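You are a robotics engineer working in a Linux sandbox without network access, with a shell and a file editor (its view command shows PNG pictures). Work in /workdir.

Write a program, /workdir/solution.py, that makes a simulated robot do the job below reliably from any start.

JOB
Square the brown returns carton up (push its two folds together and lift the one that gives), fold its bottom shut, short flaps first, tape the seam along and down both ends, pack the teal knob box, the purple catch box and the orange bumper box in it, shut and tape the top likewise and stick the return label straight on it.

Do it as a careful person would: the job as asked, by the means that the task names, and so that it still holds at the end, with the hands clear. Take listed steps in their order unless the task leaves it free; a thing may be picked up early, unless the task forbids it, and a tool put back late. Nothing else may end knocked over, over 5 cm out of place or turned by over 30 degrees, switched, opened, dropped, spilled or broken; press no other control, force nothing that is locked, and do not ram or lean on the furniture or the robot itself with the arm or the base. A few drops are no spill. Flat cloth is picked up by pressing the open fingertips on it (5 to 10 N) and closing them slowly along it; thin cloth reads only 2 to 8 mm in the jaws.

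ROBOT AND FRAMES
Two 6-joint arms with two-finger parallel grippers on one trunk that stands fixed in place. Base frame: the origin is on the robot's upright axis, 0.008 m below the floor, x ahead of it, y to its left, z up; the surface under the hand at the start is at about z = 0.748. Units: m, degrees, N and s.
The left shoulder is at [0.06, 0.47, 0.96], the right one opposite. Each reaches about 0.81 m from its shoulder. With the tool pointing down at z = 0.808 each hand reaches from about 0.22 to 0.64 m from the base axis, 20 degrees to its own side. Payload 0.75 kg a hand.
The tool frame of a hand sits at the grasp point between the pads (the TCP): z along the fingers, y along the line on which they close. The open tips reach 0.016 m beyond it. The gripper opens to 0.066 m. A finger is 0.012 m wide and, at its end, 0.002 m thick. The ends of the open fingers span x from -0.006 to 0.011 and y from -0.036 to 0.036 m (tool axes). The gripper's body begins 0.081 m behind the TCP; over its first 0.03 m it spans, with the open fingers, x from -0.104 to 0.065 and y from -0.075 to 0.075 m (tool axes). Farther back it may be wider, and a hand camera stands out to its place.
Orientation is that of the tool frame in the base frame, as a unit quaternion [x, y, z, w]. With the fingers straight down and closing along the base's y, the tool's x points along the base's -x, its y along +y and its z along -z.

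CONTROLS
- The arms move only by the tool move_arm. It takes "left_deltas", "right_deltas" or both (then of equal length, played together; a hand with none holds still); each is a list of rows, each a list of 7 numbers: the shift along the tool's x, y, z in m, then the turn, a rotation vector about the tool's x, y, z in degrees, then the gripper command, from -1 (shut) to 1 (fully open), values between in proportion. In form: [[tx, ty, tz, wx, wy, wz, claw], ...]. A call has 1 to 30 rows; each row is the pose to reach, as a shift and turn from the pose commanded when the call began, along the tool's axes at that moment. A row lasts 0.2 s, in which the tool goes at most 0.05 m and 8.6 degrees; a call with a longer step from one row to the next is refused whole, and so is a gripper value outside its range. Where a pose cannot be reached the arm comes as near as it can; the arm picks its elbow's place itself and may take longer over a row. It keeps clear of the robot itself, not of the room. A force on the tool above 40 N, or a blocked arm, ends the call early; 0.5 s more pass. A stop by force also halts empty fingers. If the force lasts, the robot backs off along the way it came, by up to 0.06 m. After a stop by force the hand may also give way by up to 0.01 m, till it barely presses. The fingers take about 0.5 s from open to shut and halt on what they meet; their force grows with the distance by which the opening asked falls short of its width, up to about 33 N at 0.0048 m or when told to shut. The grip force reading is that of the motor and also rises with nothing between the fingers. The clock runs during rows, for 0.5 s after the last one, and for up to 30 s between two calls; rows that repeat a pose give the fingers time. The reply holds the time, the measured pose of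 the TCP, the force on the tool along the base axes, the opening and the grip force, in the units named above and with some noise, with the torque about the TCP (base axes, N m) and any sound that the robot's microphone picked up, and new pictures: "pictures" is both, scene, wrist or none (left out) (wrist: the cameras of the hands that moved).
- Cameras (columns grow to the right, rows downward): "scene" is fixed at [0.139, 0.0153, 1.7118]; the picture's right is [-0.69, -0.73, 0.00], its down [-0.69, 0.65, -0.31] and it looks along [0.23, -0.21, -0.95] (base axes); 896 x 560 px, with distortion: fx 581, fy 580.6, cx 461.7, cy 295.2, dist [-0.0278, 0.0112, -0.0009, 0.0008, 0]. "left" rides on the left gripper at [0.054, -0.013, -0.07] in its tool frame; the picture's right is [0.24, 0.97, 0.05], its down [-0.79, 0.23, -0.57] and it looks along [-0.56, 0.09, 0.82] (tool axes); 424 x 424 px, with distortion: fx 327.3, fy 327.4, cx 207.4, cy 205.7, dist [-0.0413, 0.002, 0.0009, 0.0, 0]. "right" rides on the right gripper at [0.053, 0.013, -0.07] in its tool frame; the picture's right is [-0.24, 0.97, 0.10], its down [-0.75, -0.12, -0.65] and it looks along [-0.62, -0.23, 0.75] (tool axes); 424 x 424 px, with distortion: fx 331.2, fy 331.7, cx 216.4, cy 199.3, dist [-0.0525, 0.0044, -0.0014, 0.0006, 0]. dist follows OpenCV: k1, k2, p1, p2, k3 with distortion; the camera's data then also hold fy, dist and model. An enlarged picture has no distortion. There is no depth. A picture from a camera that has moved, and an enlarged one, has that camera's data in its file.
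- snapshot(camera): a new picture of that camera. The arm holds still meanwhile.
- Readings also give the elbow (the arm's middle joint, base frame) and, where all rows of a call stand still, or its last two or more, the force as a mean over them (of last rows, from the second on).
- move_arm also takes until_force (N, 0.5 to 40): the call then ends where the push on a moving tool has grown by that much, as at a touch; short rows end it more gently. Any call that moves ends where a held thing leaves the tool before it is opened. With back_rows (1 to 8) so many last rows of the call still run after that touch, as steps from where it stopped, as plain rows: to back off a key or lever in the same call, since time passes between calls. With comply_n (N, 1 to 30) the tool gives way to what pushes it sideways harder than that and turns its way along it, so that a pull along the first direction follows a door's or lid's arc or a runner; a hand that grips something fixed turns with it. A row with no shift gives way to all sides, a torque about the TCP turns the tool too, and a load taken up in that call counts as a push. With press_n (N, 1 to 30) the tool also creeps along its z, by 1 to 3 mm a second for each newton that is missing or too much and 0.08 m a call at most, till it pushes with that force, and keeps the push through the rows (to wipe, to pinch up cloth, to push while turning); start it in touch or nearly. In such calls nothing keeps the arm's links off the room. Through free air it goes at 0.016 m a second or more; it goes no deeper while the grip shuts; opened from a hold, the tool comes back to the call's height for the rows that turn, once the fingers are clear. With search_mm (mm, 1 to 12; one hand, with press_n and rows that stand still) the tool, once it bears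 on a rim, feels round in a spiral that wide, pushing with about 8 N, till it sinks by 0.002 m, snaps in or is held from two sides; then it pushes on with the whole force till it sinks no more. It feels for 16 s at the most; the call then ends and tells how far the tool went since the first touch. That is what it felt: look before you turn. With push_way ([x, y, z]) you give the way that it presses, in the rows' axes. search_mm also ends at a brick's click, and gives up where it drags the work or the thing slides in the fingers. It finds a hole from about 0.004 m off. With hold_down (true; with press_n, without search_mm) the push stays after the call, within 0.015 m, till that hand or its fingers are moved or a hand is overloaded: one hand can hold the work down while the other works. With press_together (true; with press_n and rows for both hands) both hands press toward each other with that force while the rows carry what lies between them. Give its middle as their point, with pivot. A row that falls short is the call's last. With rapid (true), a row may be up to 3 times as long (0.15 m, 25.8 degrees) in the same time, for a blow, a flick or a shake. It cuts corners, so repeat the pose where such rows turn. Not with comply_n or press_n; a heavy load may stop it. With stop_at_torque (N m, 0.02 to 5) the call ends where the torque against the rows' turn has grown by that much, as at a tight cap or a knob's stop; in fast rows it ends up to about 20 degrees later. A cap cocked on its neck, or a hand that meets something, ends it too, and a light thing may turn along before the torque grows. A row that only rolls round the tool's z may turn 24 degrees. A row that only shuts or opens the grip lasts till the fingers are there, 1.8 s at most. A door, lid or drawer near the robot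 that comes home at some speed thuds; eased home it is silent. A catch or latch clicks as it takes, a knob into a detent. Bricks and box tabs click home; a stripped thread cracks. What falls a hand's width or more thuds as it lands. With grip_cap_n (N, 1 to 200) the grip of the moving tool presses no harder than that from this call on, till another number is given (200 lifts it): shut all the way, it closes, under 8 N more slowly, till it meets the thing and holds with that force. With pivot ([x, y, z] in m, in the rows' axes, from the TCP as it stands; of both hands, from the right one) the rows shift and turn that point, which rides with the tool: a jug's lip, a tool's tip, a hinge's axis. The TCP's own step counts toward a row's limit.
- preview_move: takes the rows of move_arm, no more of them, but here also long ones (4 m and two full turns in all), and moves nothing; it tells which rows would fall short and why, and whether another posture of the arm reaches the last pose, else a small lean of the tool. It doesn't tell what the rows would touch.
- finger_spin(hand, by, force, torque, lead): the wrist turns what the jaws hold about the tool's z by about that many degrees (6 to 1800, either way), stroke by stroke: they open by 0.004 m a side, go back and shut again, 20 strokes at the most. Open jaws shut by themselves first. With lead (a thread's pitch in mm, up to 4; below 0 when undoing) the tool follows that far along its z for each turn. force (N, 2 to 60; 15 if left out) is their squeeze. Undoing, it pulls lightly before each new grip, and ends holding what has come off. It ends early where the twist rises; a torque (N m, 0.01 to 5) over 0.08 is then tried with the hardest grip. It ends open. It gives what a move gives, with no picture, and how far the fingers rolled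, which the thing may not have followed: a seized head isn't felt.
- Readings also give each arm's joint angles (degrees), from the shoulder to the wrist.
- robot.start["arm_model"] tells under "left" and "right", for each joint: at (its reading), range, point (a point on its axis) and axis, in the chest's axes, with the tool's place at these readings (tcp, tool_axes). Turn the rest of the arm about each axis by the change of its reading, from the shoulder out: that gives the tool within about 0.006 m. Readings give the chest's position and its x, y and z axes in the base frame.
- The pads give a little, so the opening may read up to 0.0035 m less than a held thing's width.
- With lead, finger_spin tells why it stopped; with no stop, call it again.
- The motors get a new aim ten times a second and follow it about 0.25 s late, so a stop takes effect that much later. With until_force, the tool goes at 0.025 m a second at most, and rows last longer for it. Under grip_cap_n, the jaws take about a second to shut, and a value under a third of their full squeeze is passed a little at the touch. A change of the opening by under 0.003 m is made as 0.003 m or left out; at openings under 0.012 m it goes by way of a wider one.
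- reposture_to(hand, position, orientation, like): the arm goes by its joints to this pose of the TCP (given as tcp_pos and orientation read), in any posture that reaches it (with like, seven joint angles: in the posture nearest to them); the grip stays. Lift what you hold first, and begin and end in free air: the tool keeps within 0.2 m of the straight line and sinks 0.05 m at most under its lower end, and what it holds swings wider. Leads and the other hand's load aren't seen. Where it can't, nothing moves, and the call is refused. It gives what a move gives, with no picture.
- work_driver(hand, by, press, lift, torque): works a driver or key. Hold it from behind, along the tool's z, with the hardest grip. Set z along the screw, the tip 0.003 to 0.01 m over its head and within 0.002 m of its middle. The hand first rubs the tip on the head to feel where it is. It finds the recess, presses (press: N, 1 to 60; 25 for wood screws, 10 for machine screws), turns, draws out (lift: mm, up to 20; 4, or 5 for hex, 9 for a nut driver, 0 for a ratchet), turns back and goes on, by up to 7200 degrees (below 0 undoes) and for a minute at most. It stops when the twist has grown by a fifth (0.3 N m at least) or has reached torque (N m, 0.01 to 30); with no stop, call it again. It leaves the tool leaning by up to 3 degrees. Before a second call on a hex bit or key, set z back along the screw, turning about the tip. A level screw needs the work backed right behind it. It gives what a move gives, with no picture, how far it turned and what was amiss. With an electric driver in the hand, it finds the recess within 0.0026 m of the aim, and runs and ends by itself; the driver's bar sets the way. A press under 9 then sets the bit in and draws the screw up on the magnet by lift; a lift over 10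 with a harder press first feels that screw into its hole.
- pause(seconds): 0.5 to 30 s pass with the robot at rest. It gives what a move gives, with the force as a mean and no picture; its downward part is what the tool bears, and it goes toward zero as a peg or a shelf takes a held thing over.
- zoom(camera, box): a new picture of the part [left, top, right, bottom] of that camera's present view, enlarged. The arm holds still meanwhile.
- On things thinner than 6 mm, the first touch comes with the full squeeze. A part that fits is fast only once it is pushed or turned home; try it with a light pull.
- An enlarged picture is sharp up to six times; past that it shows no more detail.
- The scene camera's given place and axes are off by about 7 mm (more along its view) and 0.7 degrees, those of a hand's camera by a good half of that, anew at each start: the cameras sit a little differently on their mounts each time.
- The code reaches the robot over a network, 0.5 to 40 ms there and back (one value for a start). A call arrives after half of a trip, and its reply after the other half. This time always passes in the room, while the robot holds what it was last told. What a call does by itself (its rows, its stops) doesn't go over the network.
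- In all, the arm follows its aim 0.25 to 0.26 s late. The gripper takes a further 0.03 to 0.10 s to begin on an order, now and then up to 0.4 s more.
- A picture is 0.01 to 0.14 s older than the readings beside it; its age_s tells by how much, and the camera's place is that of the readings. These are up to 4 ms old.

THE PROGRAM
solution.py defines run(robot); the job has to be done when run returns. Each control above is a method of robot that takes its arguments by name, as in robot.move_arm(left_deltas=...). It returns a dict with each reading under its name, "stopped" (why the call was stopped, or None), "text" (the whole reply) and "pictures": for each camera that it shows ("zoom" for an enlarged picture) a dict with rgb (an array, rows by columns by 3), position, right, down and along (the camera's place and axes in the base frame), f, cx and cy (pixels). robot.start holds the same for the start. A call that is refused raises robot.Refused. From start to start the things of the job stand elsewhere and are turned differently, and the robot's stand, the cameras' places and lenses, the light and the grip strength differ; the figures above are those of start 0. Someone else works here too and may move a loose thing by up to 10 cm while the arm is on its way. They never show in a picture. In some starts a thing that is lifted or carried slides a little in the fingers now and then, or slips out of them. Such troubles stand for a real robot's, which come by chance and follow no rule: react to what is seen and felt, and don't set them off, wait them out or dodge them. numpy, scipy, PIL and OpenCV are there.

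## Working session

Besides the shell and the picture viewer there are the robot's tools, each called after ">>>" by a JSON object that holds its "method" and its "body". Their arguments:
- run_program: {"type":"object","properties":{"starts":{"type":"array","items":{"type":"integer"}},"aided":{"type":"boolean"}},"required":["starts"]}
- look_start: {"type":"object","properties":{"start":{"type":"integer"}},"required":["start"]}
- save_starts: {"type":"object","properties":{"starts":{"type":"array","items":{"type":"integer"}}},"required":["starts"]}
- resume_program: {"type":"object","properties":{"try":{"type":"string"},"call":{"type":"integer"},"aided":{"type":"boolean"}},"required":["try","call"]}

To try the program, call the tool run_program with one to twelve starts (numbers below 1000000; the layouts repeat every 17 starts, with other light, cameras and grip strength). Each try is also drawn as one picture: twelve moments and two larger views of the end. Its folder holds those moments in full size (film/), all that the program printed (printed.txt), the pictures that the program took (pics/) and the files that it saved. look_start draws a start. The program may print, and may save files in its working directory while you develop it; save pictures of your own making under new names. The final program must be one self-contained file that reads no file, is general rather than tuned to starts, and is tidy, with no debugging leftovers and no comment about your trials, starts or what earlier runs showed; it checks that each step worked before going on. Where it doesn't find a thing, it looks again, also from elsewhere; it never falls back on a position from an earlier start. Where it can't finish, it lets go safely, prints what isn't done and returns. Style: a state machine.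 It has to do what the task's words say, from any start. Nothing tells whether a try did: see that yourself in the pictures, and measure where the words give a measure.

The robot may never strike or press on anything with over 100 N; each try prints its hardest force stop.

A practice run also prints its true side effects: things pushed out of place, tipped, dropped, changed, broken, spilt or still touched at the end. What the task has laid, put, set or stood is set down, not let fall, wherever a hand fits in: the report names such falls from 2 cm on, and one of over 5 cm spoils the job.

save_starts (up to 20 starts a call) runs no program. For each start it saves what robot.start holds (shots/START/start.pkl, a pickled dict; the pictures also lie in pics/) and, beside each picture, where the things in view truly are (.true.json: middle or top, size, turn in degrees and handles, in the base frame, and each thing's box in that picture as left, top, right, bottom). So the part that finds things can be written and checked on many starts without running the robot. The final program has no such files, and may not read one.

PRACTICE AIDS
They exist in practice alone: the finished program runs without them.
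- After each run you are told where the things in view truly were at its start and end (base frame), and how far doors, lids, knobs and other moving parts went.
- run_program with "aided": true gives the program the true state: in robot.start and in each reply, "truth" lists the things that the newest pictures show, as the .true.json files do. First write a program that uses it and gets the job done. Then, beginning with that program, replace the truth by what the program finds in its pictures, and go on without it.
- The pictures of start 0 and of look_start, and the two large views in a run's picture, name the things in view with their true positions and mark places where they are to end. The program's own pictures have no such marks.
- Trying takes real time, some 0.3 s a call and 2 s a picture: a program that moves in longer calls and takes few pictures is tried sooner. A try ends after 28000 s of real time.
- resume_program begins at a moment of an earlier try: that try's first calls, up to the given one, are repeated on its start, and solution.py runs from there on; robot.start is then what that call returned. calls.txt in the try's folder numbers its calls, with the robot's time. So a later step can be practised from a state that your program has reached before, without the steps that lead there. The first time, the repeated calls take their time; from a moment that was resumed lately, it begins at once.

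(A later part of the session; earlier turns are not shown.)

```bash
cd /workdir && cat src/p5_things.py src/p6_bench.py | head -c 29500
```

```text
# ---------------------------------------------------------------- the things of the job
# A thing's parameters begin with x, y, yaw and the height of what it rests on.

BOARD = 0.0035
HALF_LENGTH, HALF_WIDTH, HALF_HEIGHT = 0.11, 0.075, 0.0507  # of the carton, between its creases
FLAP = 0.075
FOLD_HEIGHT = 0.0087  # of the flat carton's upper crease

LABEL_HALF, LABEL_HEIGHT = vec(0.057, 0.038, 0.0002), 0.075
FEEDER = Slab(vec(0.0295, 0, 0.0372), np.eye(3), vec(0.0545, 0.06, 0.0372))  # from under the label's middle
LEAFLET = Slab(turn(1, -62) @ vec(0.1485, 0, -0.001), turn(1, -62), vec(0.1485, 0.21, 0.001))  # from its foot

# The tape gun's frame: x runs to its nose and z along its roller.
GUN_HALF_THICKNESS = 0.029
GUN_HANDLE = Slab(vec(-0.093, -0.017, 0), np.eye(3), vec(0.06, 0.011, 0.015))
GUN_ROLL, GUN_ROLLER = vec(0.036, 0.009, 0), vec(0.141, -0.051, 0)
ROLL_RADIUS, ROLLER_RADIUS = 0.054, 0.012


def pose_of(params):
    return params[[0, 1, 3]], turn(2, params[2])


def flat_shape():
    """The flat carton, from the middle of its lower long wall."""
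    left, slit, right = -HALF_LENGTH, 2 * HALF_WIDTH - HALF_LENGTH, 2 * HALF_WIDTH + HALF_LENGTH
    low, high, edge = 2 * BOARD, FOLD_HEIGHT + BOARD, HALF_HEIGHT + FLAP
    lines = [((left, -HALF_HEIGHT, low), (left, HALF_HEIGHT, low), 10), ((right, -edge, high), (right, edge, high), 22)]
    for side in (-1, 1):
        lines += [((slit, side * edge, high), (right, side * edge, high), 18),
                  ((left, side * edge, BOARD), (slit, side * edge, BOARD), 10),
                  ((left, side * HALF_HEIGHT, BOARD), (left, side * edge, BOARD), 6),
                  ((slit, side * HALF_HEIGHT, high), (slit, side * edge, high), 10),
                  ((slit - BOARD, side * HALF_HEIGHT, high), (slit - BOARD, side * edge, high), 10)]
    body = Slab(vec(HALF_WIDTH, 0, 0), np.eye(3), vec(HALF_WIDTH + HALF_LENGTH, edge, BOARD))
    return assemble([line_outline(vec(*a), vec(*b), n) for a, b, n in lines] + [solid(body)])


def feeder_shape():
    label = Slab(LABEL_HEIGHT * Z, np.eye(3), LABEL_HALF)
    return assemble([sheet_outline(label, (20, 14)), slab_outline(FEEDER, (8, 8, 5))])


def gun_shape():
    parts = [slab_outline(GUN_HANDLE, (16, 3, 4))]
    for side in (-Z, Z):
        parts += [ring_outline(GUN_ROLL + 0.024 * side, ROLL_RADIUS, 36),
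                  ring_outline(GUN_ROLL + 0.0255 * side, 0.038, 28),
                  ring_outline(GUN_ROLLER + 0.026 * side, ROLLER_RADIUS, 16)]
    for centre, radius, half in ((GUN_ROLL, ROLL_RADIUS, 0.024), (GUN_ROLLER, ROLLER_RADIUS, 0.026)):
        parts += [solid(Slab(centre, turn(2, angle), vec(0.96 * radius, 0.255 * radius, half)))
                  for angle in range(0, 180, 30)]
    return assemble(parts)


GUN_SHAPE = gun_shape()


def rigid(shape):
    return lambda params: assemble([shape], *pose_of(params))


def scaled_box(size):
    """The model of a small box, whose fifth parameter scales its usual size."""
    return lambda params: assemble([slab_outline(Slab(size * params[4] / 2 * Z, np.eye(3), size * params[4] / 2),
                                                 (8, 5, 3))], *pose_of(params))


def tint(rgb, hue):
    """From 0 to 1, how strongly pixels have a hue, given by its middle and width."""
    hsv = cv2.cvtColor(rgb.astype(np.float32), cv2.COLOR_RGB2HSV)
    return np.exp(-(wrap(hsv[..., 0] - hue[0]) / hue[1]) ** 4) * hsv[..., 1] ** 3 * (hsv[..., 2] > 40)


def colour_patches(rgb, hue, allowed):
    """Masks round the middles of the three clearest box-sized patches of a hue."""
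    colour = cv2.morphologyEx(tint(rgb, hue) * allowed, cv2.MORPH_CLOSE, np.ones((15, 15)))
    colour = cv2.GaussianBlur(colour, None, 8) - cv2.GaussianBlur(colour, None, 16)
    peaks = np.argsort(-colour * (colour == cv2.dilate(colour, np.ones((21, 21)))), axis=None)[:3]
    rows, columns = np.indices(colour.shape)
    return [np.hypot(rows - row, columns - column) < 7 for row, column in zip(*np.unravel_index(peaks, colour.shape))]


class Thing:
    """Something on the table: its model, where it was last seen and how it is found.

    `top` is the height of its plainest edges, `yaws` the ways it may be turned, `hue` its
    colour if it is told by that, `least_x` the least x at which it is looked for and `stray` how far
    from where it was last seen.
    """

    def __init__(self, name, model, top, yaws, hue=None, least_x=0.17, stray=0.5):
        self.name, self.model, self.top, self.yaws, self.hue = name, model, top, yaws, hue
        self.least_x, self.stray = least_x, stray
        self.params = None

    @property
    def pose(self):
        return pose_of(self.params)

    @property
    def outline(self):
        return self.model(self.params)

    @property
    def slabs(self):
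        return self.outline.slabs

    def guesses(self, views, table, others):
        """Likely parameters, from sliding the outline over the whole table at each yaw."""
        plan = plan_view(views, table + self.top)
        field = cv2.resize(edge_field(plan, 1), None, fx=0.5, fy=0.5, interpolation=cv2.INTER_AREA)
        spots = level_grid(PLAN_LOW - 0.0015, (1, 1), table, 0.003)[:field.shape[0], :field.shape[1]]
        allowed, scale = spots[..., 0] > self.least_x, 1
        for slab in others:
            allowed &= distance_to(slab, spots) > 0.008
        if self.params is not None:
            allowed &= np.linalg.norm(spots - self.pose[0], axis=2) < self.stray
            scale = self.params[4]
        areas = colour_patches(plan.rgb[::2, ::2], self.hue, allowed) if self.hue else [allowed]
        peaks = []
        for yaw in self.yaws:
            outline = self.model(vec(0, 0, yaw, 0, scale))
            level = (abs(outline.points[:, 2] - self.top) < 0.012) & (abs(outline.tangents[:, 2]) < 0.95)
            reach = math.ceil(abs(outline.points[level, :2]).max() / 0.003)
            down, across, _ = outline.tangents[level].T
            kernel = np.zeros((2 * reach + 1, 2 * reach + 1, 2), np.float32)
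            rows, columns = (outline.points[level, :2] / 0.003 + reach).round().astype(int).T
            kernel[rows, columns] = np.c_[across ** 2 - down ** 2, 2 * across * down]
            scores = sum(cv2.filter2D(field[..., i], -1, kernel[..., i]) for i in (0, 1))
            for area in areas:
                best = np.unravel_index(np.where(area, scores, -np.inf).argmax(), scores.shape)
                peaks.append((scores[best], vec(*spots[best][:2], yaw, table, scale)))
        guesses = []
        for _, guess in sorted(peaks, key=lambda peak: -peak[0]):
            if all(np.linalg.norm((guess - other)[:3] / (0.015, 0.015, 8)) > 1 for other in guesses):
                guesses.append(guess)
        return guesses[:4]

    def find(self, views, table, others):
        """Updates the parameters from the views; tells how well they show the thing (0: not at all)."""
        fitter = Fitter(self.model, views, others)
        leeway = vec(0.01, 0.01, 4, 0, 0.05 if self.hue and self.params is None else 0)
        enough = 0.42 if self.hue else 0.24
        fit = None if self.params is None else fitter.refine(self.params, leeway)
        if fit is None or fitter.support(fit) < 1.4 * enough:
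            other = max((fitter.locate([guess], leeway, 0.02) for guess in self.guesses(views, table, others)), key=fitter.support)
            if fit is None or fitter.support(other) > 1.15 * fitter.support(fit):
                fit = other
        LOG("find", self.name, fit, fitter.support(fit))
        if fitter.support(fit) < enough:
            return 0
        self.params = fit
        return fitter.support(fit)


FLAT = "flat carton"
GUN, LABEL, GUIDE = FIXTURES = ("tape gun", "return label", "leaflet")
TEAL, PURPLE, ORANGE = BOXES = ("teal knob box", "purple catch box", "orange bumper box")


def things_of_the_job():
    return {thing.name: thing for thing in (
        Thing(FLAT, rigid(flat_shape()), 0.008, np.arange(-135, -44, 1.2), stray=0.14),
        Thing(GUN, rigid(assemble([GUN_SHAPE], GUN_HALF_THICKNESS * Z)), 0.052, range(-90, 91, 2)),
        Thing(LABEL, rigid(feeder_shape()), LABEL_HEIGHT, range(-60, 61, 3), stray=0.14),
        Thing(GUIDE, rigid(sheet_outline(LEAFLET, (12, 40))), 0.002, np.arange(-25, 26, 1.2), least_x=0.45),
        Thing(TEAL, scaled_box(vec(0.09, 0.052, 0.036)), 0.036, range(0, 180, 5), (178, 24)),
        Thing(PURPLE, scaled_box(vec(0.1, 0.05, 0.034)), 0.034, range(0, 180, 5), (278, 36)),
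        Thing(ORANGE, scaled_box(vec(0.08, 0.045, 0.03)), 0.03, range(0, 180, 5), (27, 18)))}


def table_height(points):
    """The height under which most features lie on the table, the flat carton or the label."""
    heights = np.arange(0.72, 0.765, 0.0005)
    counts = [np.exp(-((points[:, 2] - level - heights[:, None]) / 0.002) ** 2).sum(1)
              for level in (0, FOLD_HEIGHT + BOARD, LABEL_HEIGHT)]
    return heights[np.sqrt(counts).sum(0).argmax()]


def table_edge(views, table, slabs):
    """The x of the table's near edge ahead of the right arm: the farthest strong line across."""
    plan = plan_view(views, table)
    tone = cv2.GaussianBlur(np.log(plan.rgb.astype(np.float32) + 25), None, 1.5)
    shown = cv2.erode(plan.rgb.max(2), np.ones((15, 15)))
    contrasts = []
    for slant in np.arange(-0.2, 0.2, 0.01):
        lines = level_grid((0.16, -0.5), (0.42, 0.3), table, 0.004)
        lines[..., 0] += slant * (lines[..., 1] + 0.15)
        bare = (sample(shown, plan.project(lines)) > 0) & np.all([distance_to(s, lines) > 0.02 for s in slabs], axis=0)
        step = sample(tone, plan.project(lines + 0.004 * X)) - sample(tone, plan.project(lines - 0.004 * X))
        contrasts.append((np.minimum(np.linalg.norm(step, axis=2), 0.6) * bare).sum(1) / (bare.sum(1) + 30))
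    contrast = np.max(contrasts, axis=0)
    return 0.16 + 0.004 * np.flatnonzero(contrast >= 0.75 * contrast.max())[-1]


# ---------------------------------------------------------------- the opened carton

CARTON, TABLE = "carton", "table"
LYING, BOTTOM_UP, UPRIGHT = 90, 0, 180  # its postures, by its roll about its length
FAR_END, LEFT_SIDE, NEAR_END, RIGHT_SIDE = SIDES = range(4)  # a quarter turn apart
SHORT_FLAPS, LONG_FLAPS = [FAR_END, NEAR_END], [LEFT_SIDE, RIGHT_SIDE]
END_FACE = HALF_LENGTH + BOARD
TAPE_HALF = vec(END_FACE, 0.024, 0.0003)


class Carton:
    """The opened carton: x, y, yaw, table height, corner angle and its four upper flaps' angles.

    While it lies on a long wall, x and y are those of that wall's middle.
    """

    def __init__(self, posture, params, taped=False):
        self.posture, self.params, self.taped = posture, params, taped
        self.yaw, self.corner, self.flaps = params[2], params[4], params[5:]
        self.along, self.across = heading(self.yaw), heading(self.yaw + 90)
        self.centre, self.axes = pose_of(params)
        if posture == LYING:
            self.axes = self.axes @ turn(0, 90)
            self.centre += BOARD * Z + HALF_WIDTH * self.axes @ heading(self.corner)
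        else:
            self.centre += (HALF_HEIGHT + BOARD / 2 + FLAP * (posture == BOTTOM_UP)) * Z

    def with_params(self, params):
        return Carton(self.posture, params, self.taped)

    def with_flaps(self, sides, angle):
        return self.with_params(np.r_[self.params[:5], np.where(np.isin(SIDES, sides), angle, self.flaps)])

    def toward(self, other, share, height):
        """The centre, at a height, and the yaw on a share of the way to another place."""
        x, y, yaw = (self.params + share * (other.params - self.params))[:3]
        return vec(x, y, height), yaw

    def top(self, along=0.0, across=0.0, up=0.0):
        """A point, from the middle of the upper face as it is when shut."""
        return self.centre + self.axes @ vec(along, across, up + HALF_HEIGHT + BOARD / 2)

    @property
    def footprint(self):
        """The space that it takes up when standing, with some to spare."""
        return Slab(self.centre, self.axes, vec(END_FACE + 0.02, HALF_WIDTH + 0.02, 0.2))

    def hinge(self, side):
        """The middle of an upper flap's crease, and axes whose x points out of the carton."""
        if side in LONG_FLAPS:
            middle, axes, height = HALF_WIDTH * heading(self.corner + 90 * side - 90), turn(2, 90 * side), HALF_HEIGHT
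        else:
            middle, axes = HALF_LENGTH * heading(90 * side), turn(2, self.corner + 90 * side - 90)
            height = HALF_HEIGHT - BOARD
        return self.centre + self.axes @ (middle + axes @ vec(BOARD / 2, 0, height)), self.axes @ axes

    def outline(self):
        parts = [sheet_outline(Slab(self.top(up=0.002), self.axes, TAPE_HALF), (9, 2))] * self.taped
        for side in SIDES:
            hinge, axes = self.hinge(side)
            short = side in SHORT_FLAPS
            length, height, count = (HALF_WIDTH, HALF_HEIGHT - BOARD, 5) if short else (HALF_LENGTH, HALF_HEIGHT, 7)
            flap, bent = vec(BOARD / 2, length - BOARD * short, FLAP / 2), axes @ turn(1, -self.flaps[side])
            wall = Slab(hinge - height * axes[:, 2], axes, vec(BOARD / 2, length, height))
            parts += [slab_outline(wall, (0, count * (self.posture == UPRIGHT), 4)),
                      slab_outline(Slab(hinge + FLAP / 2 * bent[:, 2], bent, flap), (0, count, 3))]
            if self.posture != UPRIGHT:
                parts.append(slab_outline(Slab(hinge - (2 * height + FLAP / 2) * axes[:, 2], axes, flap), (0, count, 3)))
        return assemble(parts)

    @property
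    def slabs(self):
        return self.outline.slabs

    @property
    def looseness(self):
        """What a mishap may have changed in its shape."""
        if self.taped:
            return {}
        return {"corners": range(15, 125, 5)} if self.posture == LYING else {"flaps": np.flatnonzero(self.flaps < FOLDED)}

    def sighted(self, views, others, flaps=(), corners=()):
        """The carton as the views show it, and how well they do (0: not at all).

        The flaps named may be at any angle, and its corner angle any of those given.
        """
        fitter = Fitter(lambda params: self.with_params(params).outline, views, others)
        leeway = vec(0.01, 0.01, 4, 0, 3, *[3 * (self.posture != LYING and not self.taped)] * 4)

        def swept(params, index, values):
            return fitter.search([np.r_[params[:index], value, params[index + 1:]] for value in values], blur=0.002)[0]

        def settled(params):
            for side in flaps:
                params = swept(params, 5 + side, range(-12, 115, 3))
            return fitter.refine(params, leeway)

        starts = [np.r_[self.params[:4], corner, self.flaps] for corner in corners or [self.corner]]
        fit = settled(fitter.locate(starts, leeway, 0.024 if corners else 0.008, (-3, 0, 3), 0.004))
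        for radius, turns, step in ((0.03, (-8, -4, 0, 4, 8), 0.005), (0.14, range(-36, 37, 4), 0.008)):
            other = fitter.locate([fit], leeway, radius, turns, step, 2)
            if fitter.support(other) > 1.1 * fitter.support(fit):
                fit = settled(other)
        LOG("carton", fit, fitter.support(fit))
        return self.with_params(fit), fitter.support(fit) * (fitter.support(fit) > 0.18)


# ---------------------------------------------------------------- the bench

SURVEY_JOINTS = {
    LEFT: [(-60, 15, 107, 77, 42, 29), (-53, 12, 93, 13, 60, -63), (-40, 9, 110, -44, 31, -23),
           (-14, -10, 139, -84, 29, -105), (-31, 29, 60, -59, 60, -119), (-17, 28, 62, -53, 76, -13),
           (-10, 2, 114, -37, 82, -2)],
    RIGHT: [(22, -23, 142, -52, 29, -72), (51, 25, 97, -82, 75, -54), (41, 18, 89, -9, 61, 67),
            (14, 14, 78, 45, 61, 120), (35, 24, 72, 16, 67, 33), (5, 20, 81, 59, 87, -2),
            (10, -30, 150, 78, 39, -5)]}


def block(low, high):
    return Slab((vec(*low) + high) / 2, np.eye(3), (vec(*high) - low) / 2)


def easiest(choices, *ratings):
    """The first choice that is easy by all ratings, else the one whose worst rating is best; with that rating."""
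    best, best_ease = None, -np.inf
    for choice in choices:
        ease = np.inf
        for rate in ratings:
            if ease > best_ease:
                ease = min(ease, rate(choice))
        if ease > best_ease:
            best, best_ease = choice, ease
        if best_ease >= 0.6:
            break
    return best, best_ease


def alike(params, other, leeway=1):
    """Whether two places of a thing are much the same."""
    return np.linalg.norm((params - other)[:3] / (0.02, 0.02, 10)) < leeway


def bearing(hand, point):
    """The azimuth of a point from a hand's shoulder."""
    return azimuth_of(point - SHOULDER[hand])


class Bench:
    """What is known of the table and the things on it, and the looking that keeps it true."""

    def __init__(self, mover):
        self.mover, self.eyes = mover, Eyes(mover)
        self.things = things_of_the_job()
        self.table = self.edge = self.own_area = None
        self.survey_views = []
        self.views = []  # of the latest look
        self.rivals = []  # how else the carton may have ended up, should the present step go wrong
        mover.obstacles["unknown"] = [block((0.1, -1, 0), (1.3, 1, 0.86)), block((0.6, -1, 0), (1.3, 1, 1))]

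    def others(self, *names):
        return [slab for other in self.things if other not in names for slab in self.mover.obstacles.get(other, [])]

    def room(self, slabs, names):
        """The least gap between some slabs and the things named."""
        points = np.vstack([self.things[name].outline.points for name in names])
        return min(distance_to(slab, points).min() for slab in slabs)

    def box_ease(self, slabs):
        """Rates a space as easy if no box is in it, else as fairly so, since boxes can be moved."""
        return 0.61 - 0.08 * sum(self.room(slabs, [name]) < 0.002 for name in BOXES)

    def note(self, name, thing=None):
        """Records where a thing now is."""
        self.things[name] = thing or self.things[name]
        self.mover.obstacles[name] = self.things[name].slabs
        if name == CARTON:
            self.mover.obstacles.pop(FLAT, None)

    def survey(self):
        """Looks at the table from all round, calibrates the arms and cameras and finds the things."""
        views = self.survey_views
        aside = 8 * sin(5 * len(views)) * vec(1, 0, 0, 0, 0, 1)
        for pair in zip(*SURVEY_JOINTS.values()):
            self.mover.travel(hold=2, **{h: [Waypoint(*forward(h, aside + q), OPEN)] for h, q in zip(HANDS, pair)})
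            views += [self.eyes.wrist(hand) for hand in HANDS]
        self.park()
        views += [self.eyes.scene(vec(0.47, y, 0.75), 0.29) for y in (0.22, -0.1, -0.42)]
        self.table = table_height(self.eyes.calibrate(views))
        DUMP("survey", views)
        for name, thing in self.things.items():
            thing.params = None
            if not thing.find(views, self.table, self.others(name)):
                raise Setback(f"the {name} was not found")
            self.note(name)
        foot, facing = self.things[GUIDE].pose
        self.edge = min(table_edge(views, self.table, self.others(GUN)), foot[0] - 0.33,
                        *(self.things[name].outline.points[:, 0].min() for name in BOXES))
        corners = np.vstack([thing.outline.points[:, :2] for thing in self.things.values()])
        self.own_area = cv2.convexHull(np.vstack([corners, corners * (0, 1) + (self.edge, 0)]).astype(np.float32))
        border = max(self.things[name].params[1] for name in BOXES) + 0.06
        self.mover.obstacles[TABLE] = [block((0.15, -1, 0), (1.3, 1, self.table))]
        self.mover.obstacles["unknown"] = [
            placed(Slab(LEAFLET.centre - 0.05 * LEAFLET.axes[:, 2], LEAFLET.axes, vec(0.15, 0.25, 0.05)), foot, facing),
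            block((0.15, border, 0), (1.3, 1, self.table + 0.03)),
            block(self.things[LABEL].pose[0] + (-0.03, 0.08, 0), (1.3, 1, self.table + 0.08)),
            block(foot + (-0.05, 0.55, 0), (1.3, 1, self.table + 0.27)),
            block((foot[0] + 0.2, -1, 0), (1.3, 1, self.table + 0.3))]
        views.clear()

    def park(self, hands=HANDS):
        """Folds arms back to where they hide least of the table from the scene camera."""
        spots = level_grid((0.28, -0.6), (0.76, 0.36), 0.75, 0.05)
        goals = {}
        for hand in hands:
            arm = self.mover.arms[hand]
            choices = [vec(waist * MIRROR[hand][0], -35, 125, 0, 80, 0) for waist in range(0, -121, -20)]
            q = min(choices, key=lambda q: behind_balls(self.eyes.overview.place, spots, *arm.balls(q)).sum())
            if rows_apart(q, arm.q) > 2:
                goals[hand] = [Waypoint(*forward(hand, q), arm.claw, bend=1)]
        self.mover.travel(**goals)

    def watch(self, target, hands=HANDS, aside=0, facing=Z):
        """Draws hands back to where their cameras show a place on a face and they hardly hide it."""
        around = target + level_grid((-0.12, -0.12), (0.13, 0.13), 0, 0.04)
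        goals = {}
        for hand in hands:
            arm = self.mover.arms[hand]

            def cost(waypoint):
                slant = max(0.55 - unit(waypoint.place + waypoint.axes @ CAMERA_PLACE - target) @ facing, 0)
                q = inverse(hand, waypoint.place, waypoint.axes)
                hidden = behind_balls(self.eyes.overview.place, around, *arm.balls(q)).mean()
                return 2 * hidden + 3 * slant + abs((q - arm.q) / JOINT_STEP).max() / 60 - self.mover.ease(hand, [waypoint])

            choices = []
            for swing, pitch, distance in itertools.product((-35, -15, 5, 25), (36, 48, 60), (0.3, 0.4, 0.5)):
                azimuth = bearing(hand, target) - MIRROR[hand][0] * (swing + aside)
                axes = aim(azimuth, pitch + 34)
                choices.append(Waypoint(target - distance * aim(azimuth, pitch)[:, 2] - axes @ CAMERA_PLACE, axes, OPEN))
            if self.mover.ease(hand, best := [min(choices, key=cost)]) > 0:
                goals[hand] = best
        self.mover.travel(hold=2, **goals)

    def middle(self, name):
        thing = self.things[name]
        return thing.top() if name == CARTON else np.mean([slab.centre for slab in thing.slabs], axis=0)

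    def glance(self, name, hands, **loose):
        """Whether a thing is found in what the scene camera and some hands' cameras now show."""
        thing = self.things[name]
        views = [self.eyes.scene(self.middle(name), 0.3 if name in (FLAT, CARTON, GUN) else 0.2)]
        self.views = views = views + [self.eyes.wrist(hand) for hand in hands]
        DUMP(name.split()[0], views, thing=thing.params, posture=getattr(thing, "posture", None), taped=getattr(thing, "taped", None), others=self.others(name), loose=loose)
        if name == CARTON:
            thing, support = thing.sighted(views, self.others(name), **loose)
        else:
            support = thing.find(views, self.table, self.others(name))
        if support:
            self.note(name, thing)
        return support > 0

    def look(self, name, hands=HANDS, step_back=False, **loose):
        """Sees where a thing now is; from other places too, where the present views fail or surprise."""
        known, expected = self.things[name], self.things[name].params
        for attempt in range(step_back, 4):
            if attempt > step_back:
                hands = self.mover.empty(HANDS)
            if attempt:
                self.watch(self.middle(name), hands, (0, 0, -20, 20)[attempt])
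            if self.glance(name, hands, **loose) and (attempt or alike(self.things[name].params, expected)):
                return self.things[name]
            known.params = expected
            self.note(name, known)
        raise Setback(f"the {name} was not found")

    def approach(self, name, plan):
        """Brings the hands to the start of a plan, made anew as long as the thing is seen to have moved.

        `plan` gives a list of waypoints for each hand; the last such plan is returned.
        """
        paths = plan()
        for _ in range(4):
            self.park(self.mover.empty(set(HANDS) - set(paths)))
            self.mover.travel(hold=2, **paths)
            self.look(name, self.mover.empty(paths))
            paths = plan()
            here = {hand: self.mover.arms[hand].waypoint for hand in paths}
            if all(np.linalg.norm(path[0].place - here[hand].place) < 0.02
                   and angle_between(path[0].axes, here[hand].axes) < 12 for hand, path in paths.items()):
                return paths
        raise Setback(f"the {name} does not stay in one place")

    def find_carton(self):
        """Looks which of its possible postures the carton has after a mishap."""
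        guesses = [self.things[CARTON], *self.rivals] if CARTON in self.things else self.rivals
        if not guesses:
            return
        hands, middle = self.mover.empty(HANDS), guesses[-1].centre
        self.watch(middle, hands)
        views = [self.eyes.scene(middle, 0.35), *map(self.eyes.wrist, hands)]
        others = self.others(CARTON, FLAT)
        carton, support = max((guess.sighted(views, others, **guess.looseness) for guess in guesses), key=lambda fit: fit[1])
        flat = self.things[FLAT]
        if guesses[0].posture == LYING and not guesses[0].taped and flat.find(views, self.table, others) > support:
            self.things.pop(CARTON, None)
            self.mover.obstacles.pop(CARTON, None)
            self.note(FLAT)
        else:
            require(support, "the carton was not found")
            self.note(CARTON, carton)
        self.rivals = []

    def lift(self, hand, cargo, height):
        """Makes sure that a hand has got hold of a thing, and lifts it."""
        self.mover.arms[hand].cargo = cargo
        self.mover.check_hold(hand)
        del self.mover.obstacles[cargo.name]
        start = self.mover.arms[hand].waypoint
        rises = ([moved(start, 0.015 * Z), moved(start, 0.035 * Z + by), moved(start, height * Z + by)]
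                 for by in [NOUGHT] + [0.025 * heading(way) for way in range(0, 360, 45) if cargo.name in BOXES])
        self.mover.go(0.08, **{hand: easiest(rises, lambda path: self.mover.ease(hand, path[2:]))[0]})
        self.mover.check_hold(hand)

    def free_hands(self):
        """Sets the carton down, notes what has been dropped, and takes the hands up out of the work."""
        mover = self.mover
        carrying = [hand for hand in HANDS if mover.arms[hand].cargo.name == CARTON and mover.holding(hand)]
        if carrying:
            mover.let_down(carrying)
        for hand, arm in mover.arms.items():
            mover.anchor(hand)
            name = arm.cargo.name
            if name and not mover.holding(hand):
                if name != CARTON:
                    place, axes = arm.pose
                    self.things[name].params = np.r_[(place + axes @ arm.cargo.centre)[:2], self.things[name].params[2:]]
                arm.cargo = EMPTY
                self.note(name)
            if arm.cargo is EMPTY:
                mover.shift(**{hand: 0.008 * Z})
                mover.grip(hand, OPEN if mover.opening(hand) > 0.001 else SHUT, grip_cap_n=200)
        for hand, arm in mover.arms.items():
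            back = moved(arm.waypoint, 0.01 * Z - 0.02 * arm.pose[1][:, 2] * (arm.cargo is EMPTY))
            rises = [[back, moved(back, up * Z)] for up in (0.03, 0.07, 0.12, 0.17)]
            if mover.clearance(hand, arm.q) < SAFE_GAP:
                mover.go(0.08, **{hand: easiest(rises, lambda path: mover.ease(hand, path[1:]))[0]})
```

```bash
cd /workdir && cat src/p7_carton.py
```

```text
# ---------------------------------------------------------------- opening the carton

SHEET = Slab(HALF_WIDTH * X, np.eye(3), vec(HALF_WIDTH + HALF_LENGTH, HALF_HEIGHT + FLAP, 0.015))
LEFT_OF_SHEET = Slab(-HALF_LENGTH * X, np.eye(3), vec(0.046, HALF_HEIGHT + FLAP, 0.045))
LEFT_HAND_ROOM = Slab(-(HALF_LENGTH + 0.07) * X, np.eye(3), vec(0.07, 0.03, 0.045))
FLAT_CORNER = 2
# Corner angles with the force between the folds; then with the push on the upper fold, along and down.
SQUEEZE = [(2, 3), (2, 16), (8, 16), (18, 14), (30, 11), (45, 8), (60, 6.5), (72, 6), (80, 6)]
OVERFOLD = [(82, 6, 17), (95, 4, 16), (105, 2.5, 12), (115, 2, 9), (125, 2, 7), (136, 2.5, 6)]
EASE_OFF = [(120, 2, 2), (105, 1.5, 1), (90, 0, 0), (78, 0, 0)]


def folds(params, corner):
    """The lying carton's low left fold and its right one, at a corner angle."""
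    origin, axes = pose_of(params)
    low = origin + axes @ vec(-HALF_LENGTH, 0, BOARD)
    return low, low + 2 * axes @ vec(HALF_LENGTH + HALF_WIDTH * cos(corner), 0, HALF_WIDTH * sin(corner))


def slid(params, by):
    return np.r_[params[:2] + by[:2], params[2:]]


def squeeze_path(hand, params, start, offset, swing, pitch):
    """Down beside a fold, then against it and along with it as the carton opens from a corner angle."""
    along, across = heading(params[2]), heading(params[2] + 90)
    reach = np.linalg.norm((folds(params, start)[1] - SHOULDER[RIGHT])[:2])
    path = []
    for corner, force in SQUEEZE:
        corner = max(corner, start)
        low, high = folds(params, corner)
        push = min(force, MOST_LAG * JOINT_STIFFNESS[0] / reach ** 2) * unit(high - low)
        if hand == LEFT:
            place = low + offset * across - (0.002 + BOARD * sin(corner)) * along - 0.0025 * Z
            path.append(Waypoint(place, aim(params[2] + swing, pitch, -90), SHUT, 0.6 * push * (1, 1, 0) - min(1.5 * force, 9) * Z))
        else:
            axes = aim(params[2] + 180 + swing, np.interp(corner, (10, 80), (pitch, 74)))
            path.append(Waypoint(high + offset * across + 0.003 * axes[:, 0], axes, -0.4, -push))
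    beside = moved(path[0], 0.006 * along if hand == RIGHT else 0.002 * Z - 0.005 * along)
    return [moved(beside, 0.1 * Z), moved(beside, 0.03 * Z), beside] + path


def best_squeeze(mover, params, corner, ignore=()):
    """Paths for both hands with the flat carton at a place, and how easy they are."""
    styles = {LEFT: itertools.product((0, -0.02, 0.02), (0, 15), (52, 57, 62, 45)),
              RIGHT: itertools.product((0, -0.02, 0.02), (0,), (62, 70, 78))}
    paths, eases = {}, {}
    for hand in HANDS:
        paths[hand], eases[hand] = easiest(
            (squeeze_path(hand, params, corner, *style) for style in styles[hand]),
            lambda path: mover.ease(hand, path[2::3], (FLAT, CARTON, TABLE, *ignore)))
    return paths, min(eases.values())


def opening_room(mover, params):
    """The space on the table that must be free of boxes for the carton to be opened at a place."""
    hindered = best_squeeze(mover, params, FLAT_CORNER)[1] < min(best_squeeze(mover, params, FLAT_CORNER, BOXES)[1], 0.4)
    return [placed(slab, *pose_of(params)) for slab in [SHEET, LEFT_OF_SHEET] + [LEFT_HAND_ROOM] * int(hindered)]


def place_to_open(bench):
    """The flat carton's parameters at the nearest place where both hands get at its folds."""
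    params = bench.things[FLAT].params

    def at(slab, by):
        return [placed(slab, *pose_of(slid(params, by)))]

    def slide_ease(by):
        rooms = [bench.room(at(SHEET, share * by), FIXTURES) for share in (0, 0.5, 1)]
        free = params[0] + by[0] > bench.edge + 0.09 and min(rooms) >= min(rooms[0], 0.006)
        return 1 if free or not by.any() else -9

    def pinch_ease(by):
        tube, standing = (Carton(posture, np.r_[slid(params, by)[:4], 90, 0, 0, 0, 0]) for posture in (LYING, BOTTOM_UP))
        return easiest(PINCH_STYLES[::3], lambda style: bench.mover.ease(
            style[0], pinch_path(tube, standing, *style[1:])[:4], (FLAT, *BOXES)))[1] + 0.3

    shifts = [length * heading(way) for length in (0.015, 0.03, 0.05, 0.07, 0.1, 0.13) for way in range(270, -90, -20)]
    return slid(params, easiest(
        [NOUGHT] + shifts, slide_ease, lambda by: bench.room(at(LEFT_OF_SHEET, by), FIXTURES) / 0.01 - 0.7,
        lambda by: best_squeeze(bench.mover, slid(params, by), FLAT_CORNER, BOXES)[1],
        lambda by: bench.box_ease(opening_room(bench.mover, slid(params, by))), pinch_ease)[0])


def drag_flat(bench, goal):
    """The open right fingertips press on the flat carton and slide it."""
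    flat = bench.things[FLAT]

    def drag_path(pitch):
        origin, axes = flat.pose
        by = pose_of(goal)[0] - origin
        place = origin + axes @ vec(HALF_WIDTH, 0, FOLD_HEIGHT + BOARD)
        down = Waypoint(place, aim(bearing(RIGHT, place), pitch), OPEN, -8 * Z)
        return [moved(down, 0.1 * Z), moved(down, 0.005 * Z), down, down._replace(force=3 * unit(by) - 8 * Z),
                Waypoint(place + by, down.axes, OPEN, 3 * unit(by) - 8 * Z), moved(down, by), moved(down, by + 0.06 * Z)]

    bench.mover.go(0.06, **bench.approach(FLAT, lambda: {RIGHT: easiest(
        map(drag_path, (80, 90, 100, 65)), lambda path: bench.mover.ease(RIGHT, path, (FLAT, TABLE)))[0]}))
    flat.params = goal
    bench.note(FLAT)


def pop_open(bench, higher):
    """Pushes the two folds together and lifts the right one until the carton stands nearly square.

    The right fingertips must meet their fold at just its height, or by so much `higher`.
    """
    mover = bench.mover
    name = CARTON if CARTON in bench.things else FLAT

    def plan():
        params = bench.things[name].params
        return best_squeeze(mover, params, params[4] if name == CARTON else FLAT_CORNER)[0]

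    def go(speed, part):
        mover.go(speed, **{hand: path[part] for hand, path in paths.items()})
        TRACE(mover, bench, True)
        return mover.closing_in()

    paths = bench.approach(name, plan)
    bench.rivals = [Carton(LYING, np.r_[bench.things[name].params[:4], 88, 0, 0, 0, 0])]
    height = paths[RIGHT][3].place[2] + higher
    for _ in range(4):
        go(0.07, slice(1, 3))
        go(0.02, slice(3, 4))
        miss = mover.true_pose(RIGHT)[0][2] - height
        LOG("  miss", miss)
        if abs(miss) < 0.0008:
            break
        paths[RIGHT][2:5] = [waypoint._replace(place=waypoint.place - 0.8 * miss * Z) for waypoint in paths[RIGHT][2:5]]
        go(0.04, slice(2, 3))
    squeezed = go(0.04, slice(4, 5))
    require(squeezed < 0.02, "a finger has slipped over its fold")
    require(-0.007 < go(0.04, slice(5, 8)) - squeezed < 0.02, "the carton has not opened")
    bench.note(CARTON, bench.rivals.pop())
    go(0.05, slice(8, None))


def overfold(bench):
    """With the right fingers in the upper fold, bends the creases on so far that they spring back to square."""
    mover = bench.mover
    carton, start = bench.things[CARTON], mover.arms[RIGHT].waypoint

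    def held(corner, push, down):
        by = folds(carton.params, corner)[1] - folds(carton.params, SQUEEZE[-1][0])[1]
        return Waypoint(start.place + by, start.axes, start.claw, -push * carton.along - down * Z)

    mover.go(right=[held(*OVERFOLD[0])])
    mover.go(left=[moved(mover.arms[LEFT].waypoint, up * Z - back * carton.along)
                   for up, back in ((0.01, 0.004), (0.07, 0.03), (0.15, 0.14))])
    TRACE(mover, bench, True)
    for step in OVERFOLD[1:]:
        mover.go(0.05, right=[held(*step)])
        TRACE(mover, bench, step[0] in (105, 136))
    mover.wait(20)
    mover.go(0.05, right=[held(*step) for step in EASE_OFF])
    mover.shift(right=0.05 * Z + 0.02 * carton.along)
    bench.look(CARTON, step_back=True, corners=range(20, 110, 5))


# ---------------------------------------------------------------- carrying and turning it

CLAMP_FORCE, CLAMP_OPENING = 10, 0.056
CLAMP_STYLES = {LEFT: [(swing, pitch, -1) for swing in (0, -15, -30) for pitch in (10, 25, 42, 55)],
                RIGHT: [(swing, pitch, sense) for pitch in (35, 45, 25) for swing in (0, 25) for sense in (1, -1)]}
PINCH_STYLES = [(hand, slant, sense, on_way) for hand, slants in ((RIGHT, (15, 25, 0, 40, 52)), (LEFT, (-55, -40)))
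                for slant in slants for sense in (-1, 1) for on_way in (0.5, 1, 0)]


def pinch_path(carton, goal, slant, sense, on_way, side=LEFT_SIDE):
    """The way of a hand that takes the carton by a long flap, lifts it, swings it up if it lies, and sets it down."""
    hinge, axes = carton.hinge(side)
    fingers = carton.axes @ vec(-sin(slant), 0, -cos(slant))
    hand, dipped = (frame(fingers - dip * Z, sense * axes[:, 0]) for dip in (0, 0.3 * (carton.posture == LYING)))
    pinch = hinge + (FLAP - 0.022) * axes[:, 2] - hand @ PAD_MIDDLE
    stations = [(0, carton.centre[2] + 0.055, 0), (on_way / 2, goal.centre[2] + 0.03, 0.05)]
    stations += [(on_way, goal.centre[2] + 0.05, share) for share in (0.1, 0.3, 0.5, 0.7, 0.9)]
    stations += [(1, goal.centre[2] + up, share) for up, share in ((0.045, 0.92), (0.008, 0.95), (0, 1))]
    path = [Waypoint(pinch - back * dipped[:, 2] + up * Z, dipped, 0.2)
            for back, up in ((0.034 / cos(slant), 0.04), (0.034 / cos(slant), -0.004), (0, 0.002))]
    for way, height, share in stations:
        centre, yaw = carton.toward(goal, way, height)
        turned = turn(2, yaw - carton.yaw) @ to_matrix(share * (goal.posture - carton.posture) * carton.along)
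        path.append(Waypoint(centre + turned @ (pinch - carton.centre), turned @ hand, SHUT))
    return path + [moved(path[-1], 0.036 * Z)._replace(claw=0.2)]


def best_pinch(mover, carton, goal, ignore=()):
    sides = [LEFT_SIDE] if carton.posture == LYING else [side for side in LONG_FLAPS if carton.flaps[side] < UNFOLDED]
    (hand, path), ease = easiest(((hand, pinch_path(carton, goal, *style, side)) for hand, *style in PINCH_STYLES for side in sides),
                                 lambda way: mover.ease(*way, (FLAT, CARTON, *ignore)))
    return {hand: path}, ease


def nearest_stand(bench, near, posture, yaws, room, ease):
    """The carton standing at a free place, as near to another (x, y, yaw) as the work there allows.

    For a place, `yaws` gives the ways to turn it, `room` the slabs that the work takes up and `ease` how easy it is.
    """
    grid = itertools.product(np.arange(0.3, 0.56, 0.015), np.arange(-0.29, -0.05, 0.015))
    spots = [near] + [vec(x, y, yaw) for x, y in grid for yaw in yaws(vec(x, y, 0))]
    spots.sort(key=lambda spot: np.linalg.norm((spot - near) / (1, 1, 500)))
    stand, rating = easiest((Carton(posture, vec(*spot, bench.table, 90, 0, 0, 0, 0)) for spot in spots),
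                            lambda carton: (carton.centre[0] - bench.edge - 0.08) / 0.04,
                            lambda carton: bench.room([carton.footprint], FIXTURES) / 0.02,
                            lambda carton: bench.box_ease(room(carton)), ease)
    LOG("spot", stand.params[:3], rating)
    require(rating > 0, "there is no good place for the carton")
    return stand


def next_stand(bench, goal):
    """The goal if one hand can carry the carton there, else a place on the way."""
    return nearest_stand(bench, goal.params[:3], goal.posture, lambda _: (-50, -80), lambda stand: [stand.footprint],
                         lambda stand: best_pinch(bench.mover, bench.things[CARTON], stand, BOXES)[1])


def carry_by_flap(bench, goal):
    """Stands the open carton at a place with one hand; between two, the bare tube would fold up."""
    mover = bench.mover
    (hand, path), = bench.approach(CARTON, lambda: best_pinch(mover, bench.things[CARTON], goal)[0]).items()
    mover.go(0.07, **{hand: path[1:3]})
    mover.grip(hand, SHUT, grip_cap_n=200)
    bench.rivals = [goal]
    bench.lift(hand, Cargo(CARTON, BOARD, 0, NO_BALLS), 0.05)
    mover.go(0.1, **{hand: path[3:-1]})
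    mover.check_hold(hand)
    mover.grip(hand, path[-1].claw)
    mover.arms[hand].cargo = EMPTY
    bench.note(CARTON, goal)
    mover.go(**{hand: path[-1:]})
    bench.look(CARTON, step_back=True)
    bench.rivals = []


def fingers_on(point, inward, wish, sense):
    """The pose of shut fingers on a face, leaning from `inward` toward the direction wished for.

    Their tips hold best with the whole edge on the face, so they lean about that edge.
    """
    edge = unit(np.cross(inward, wish))
    along = to_matrix(45 * edge) @ inward
    axes = frame(along, sense * np.cross(along, edge))
    return point - axes @ PAD_MIDDLE, axes


def clamp_path(hand, carton, goal, swing, pitch, sense):
    """The way of a hand that bears on an end wall while the carton is slid to a place and turned over there.

    The shut right fingers are a pivot. The open left ones drive the roll; they hold only when
    about square to the wall, so they lean no more than that unless the table bears the carton.
    """
    low, high = carton.centre[2], goal.params[3] + 0.175
    stations = [(way, low, 0, lean * swing, lean * pitch, force)
                for way, lean, force in ((0, 1, 5), (0.5, 0.9, 5), (1, 0.6, 5), (1, 0, 7), (1, 0, CLAMP_FORCE))]
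    stations += [(1, high, share, 0, 0, CLAMP_FORCE) for share in np.linspace(0, 1, 9)]
    stations += [(1, goal.centre[2] + up, 1, 0, dip, CLAMP_FORCE) for up, dip in ((0.045, 0), (0.002, 20))]
    path = []
    for way, height, share, aside, dip, force in stations:
        centre, yaw = carton.toward(goal, way, height)
        inward = heading(yaw + 180 * (hand == RIGHT))
        point = centre - (END_FACE + 0.002) * inward
        if hand == RIGHT:
            path.append(Waypoint(*fingers_on(point, inward, aim(90 + swing, pitch)[:, 2], sense), SHUT, force * inward))
        else:
            axes = aim(yaw + aside, dip, sense * (90 - 180 * share))
            point += CLAMP_OPENING / 2 * (Z + aim(yaw + aside, dip)[:, 0])
            path.append(Waypoint(point - axes @ PAD_MIDDLE, axes, claw_for(CLAMP_OPENING), force * inward))
    first, last = (moved(waypoint, -0.02 * unit(waypoint.force)) for waypoint in (path[0], path[-1]))
    return [moved(first, 0.07 * Z - 0.02 * unit(path[0].force)), first, moved(path[0], NOUGHT), *path,
            moved(path[-1], NOUGHT), moved(last, 0.01 * Z), moved(last, 0.06 * Z - 0.01 * unit(path[-1].force))]


def best_clamp(mover, carton, goal, ignore=()):
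    paths, eases = {}, {}
    for hand in HANDS:
        paths[hand], eases[hand] = easiest((clamp_path(hand, carton, goal, *style) for style in CLAMP_STYLES[hand]),
                                           lambda path: mover.ease(hand, path, (FLAT, CARTON, *ignore)))
    return paths, min(eases.values())


def turning_room(carton, goal):
    """The space on the table that the carton and the hands take up when it is turned over."""
    centre, yaw = carton.toward(goal, 0.5, goal.centre[2])
    return [goal.footprint, Slab(centre, turn(2, yaw), goal.footprint.half),
            Slab(goal.top(-0.065), goal.axes, vec(END_FACE + 0.11, 0.035, 0.2))]


def turning_spot(bench, carton):
    """The upright carton at the nearest place where both hands can set it down."""
    return nearest_stand(bench, carton.params[:3], UPRIGHT, lambda _: (-55, -67, -80), functools.partial(turning_room, carton),
                         lambda goal: best_clamp(bench.mover, carton, goal, BOXES)[1])


def turn_over(bench, goal):
    """Takes the carton between both hands and sets it down the other way up."""
    mover = bench.mover
    paths = bench.approach(CARTON, lambda: best_clamp(mover, bench.things[CARTON], goal)[0])

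    def go(speed, start, end=None):
        mover.go(speed, **{hand: path[start:end] for hand, path in paths.items()})

    go(0.08, 1, 2)
    go(0.04, 2, 4)
    bench.rivals = [Carton(LYING, np.r_[goal.params[:5], [90] * 4], taped=True), goal]
    for hand in HANDS:
        mover.arms[hand].cargo = Cargo(CARTON, mover.opening(hand), 0, NO_BALLS)
    for start, end in ((4, 6), (6, 8), (8, 9), (9, 13), (13, 17), (17, 18), (18, 19)):
        go(0.08, start, end)
        TRACE(mover, bench, True)
        if mover.closing_in() > 0.02:
            break
    for hand in HANDS:
        mover.arms[hand].cargo = EMPTY
    require(mover.closing_in() <= 0.02, "the carton has slipped out of the hands")
    bench.note(CARTON, goal)
    go(0.06, -3)
    bench.look(CARTON, step_back=True)
    bench.rivals = []


# ---------------------------------------------------------------- folding its flaps

UNFOLDED, HALF_FOLDED, FOLDED = 10, 38, 83  # least angles at which a flap rests once it is bent, folded and creased


def fold_path(carton, side, sense, lean):
    """The shut fingers press on a flap's edge, draw it inward along its arc and let it rise again.

    Where they point outward, the edge would slip off their tips, so their flank bears on it.
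    """
    hinge, axes = carton.hinge(side)
    out = axes[:, 0]
    hand = frame(lean * heading(bearing(RIGHT, hinge)) - Z, sense * axes[:, 1])
    hooked = hand[:, 2] @ out > 0.15
    corner = PAD_MIDDLE - hooked * 0.006 * np.sign(hand[:, 0] @ out) * X
    flank = corner + 0.55 * (corner - PAD_MIDDLE) - hooked * 0.01 * Z
    start, press = min(carton.flaps[side], 60), 8 if hooked or side in SHORT_FLAPS else 11

    def on_edge(angle):
        bent = np.interp(angle, (35, 80), (0, 1))
        edge = hinge + axes @ turn(1, -angle) @ vec(BOARD / 2, 0, FLAP - bent * (0.003 + 0.004 * hooked))
        force = -np.interp(angle, (15, 60), (press, 3.5)) * Z - np.interp(angle - start, (0, 10, 35), (2 * hooked, 2, 0)) * out
        return Waypoint(edge - hand @ (flank + bent * (corner - flank)), hand, SHUT, force)

    path = [on_edge(angle) for angle in np.linspace(start, 97 if side in SHORT_FLAPS else 94, 10)]
    return [moved(path[0], 0.02 * Z + hooked * 0.008 * (Z + out)), moved(path[0], hooked * 0.003 * out), *path,
            *(moved(on_edge(angle), up * Z) for angle, up in ((70, 0), (50, 0.002), (45, 0.045)))]


def crease_path(carton, side, lean):
    """The open fingers go down astride an end wall, along its flap's arc, and pinch the flap against it."""
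    hinge, axes = carton.hinge(side)
    out = axes[:, 0]
    hand = frame(0.27 * out + lean * carton.across - Z, -carton.along)
    middle = hinge - 0.014 * out + 0.025 * carton.across
    return [Waypoint(middle + height * Z + outward * out, hand, claw) for height, outward, claw in
            ((0.1, 0.016, OPEN), (0.046, 0.016, OPEN), (0.026, 0.005, OPEN), (0.005, 0.001, OPEN), (-0.02, 0, OPEN),
             (-0.03, 0, 0.4), (-0.038, 0.003, 0.1))]


def best_fold(mover, carton, side):
    styles = itertools.product((0, 0.1, 0.2, -0.2, 0.28, 0.36), (1, -1))
    return easiest((fold_path(carton, side, sense, lean) for lean, sense in styles),
                   lambda path: mover.ease(RIGHT, path[::2], (FLAT, CARTON)))


def fold_flap(bench, side):
    path = bench.approach(CARTON, lambda: {RIGHT: best_fold(bench.mover, bench.things[CARTON], side)[0]})[RIGHT]
    for part in (path[:3], path[3:6], path[6:12], path[12:]):
        bench.mover.go(0.05, 2, right=part)
        TRACE(bench.mover, bench, True, bench.things[CARTON].top())
    bench.note(CARTON, bench.things[CARTON].with_flaps([side], 50))


def crease_flap(bench, side):
    mover = bench.mover
    path = bench.approach(CARTON, lambda: {RIGHT: easiest(
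        (crease_path(bench.things[CARTON], side, lean) for lean in (0.2, 0.35)),
        lambda path: mover.ease(RIGHT, path, [CARTON]))[0]})[RIGHT]
    mover.go(0.05, 0, right=path)
    with contextlib.suppress(Setback):  # the robot takes the flap's giving way for a lost hold
        mover.grip(RIGHT, -0.35, 4)
    mover.wait(1.5)
    TRACE(mover, bench, True, path[0].place)
    mover.grip(RIGHT, path[-2].claw, 1)
    mover.go(0.05, right=path[-2::-1])
    bench.note(CARTON, bench.things[CARTON].with_flaps([side], 92))
```

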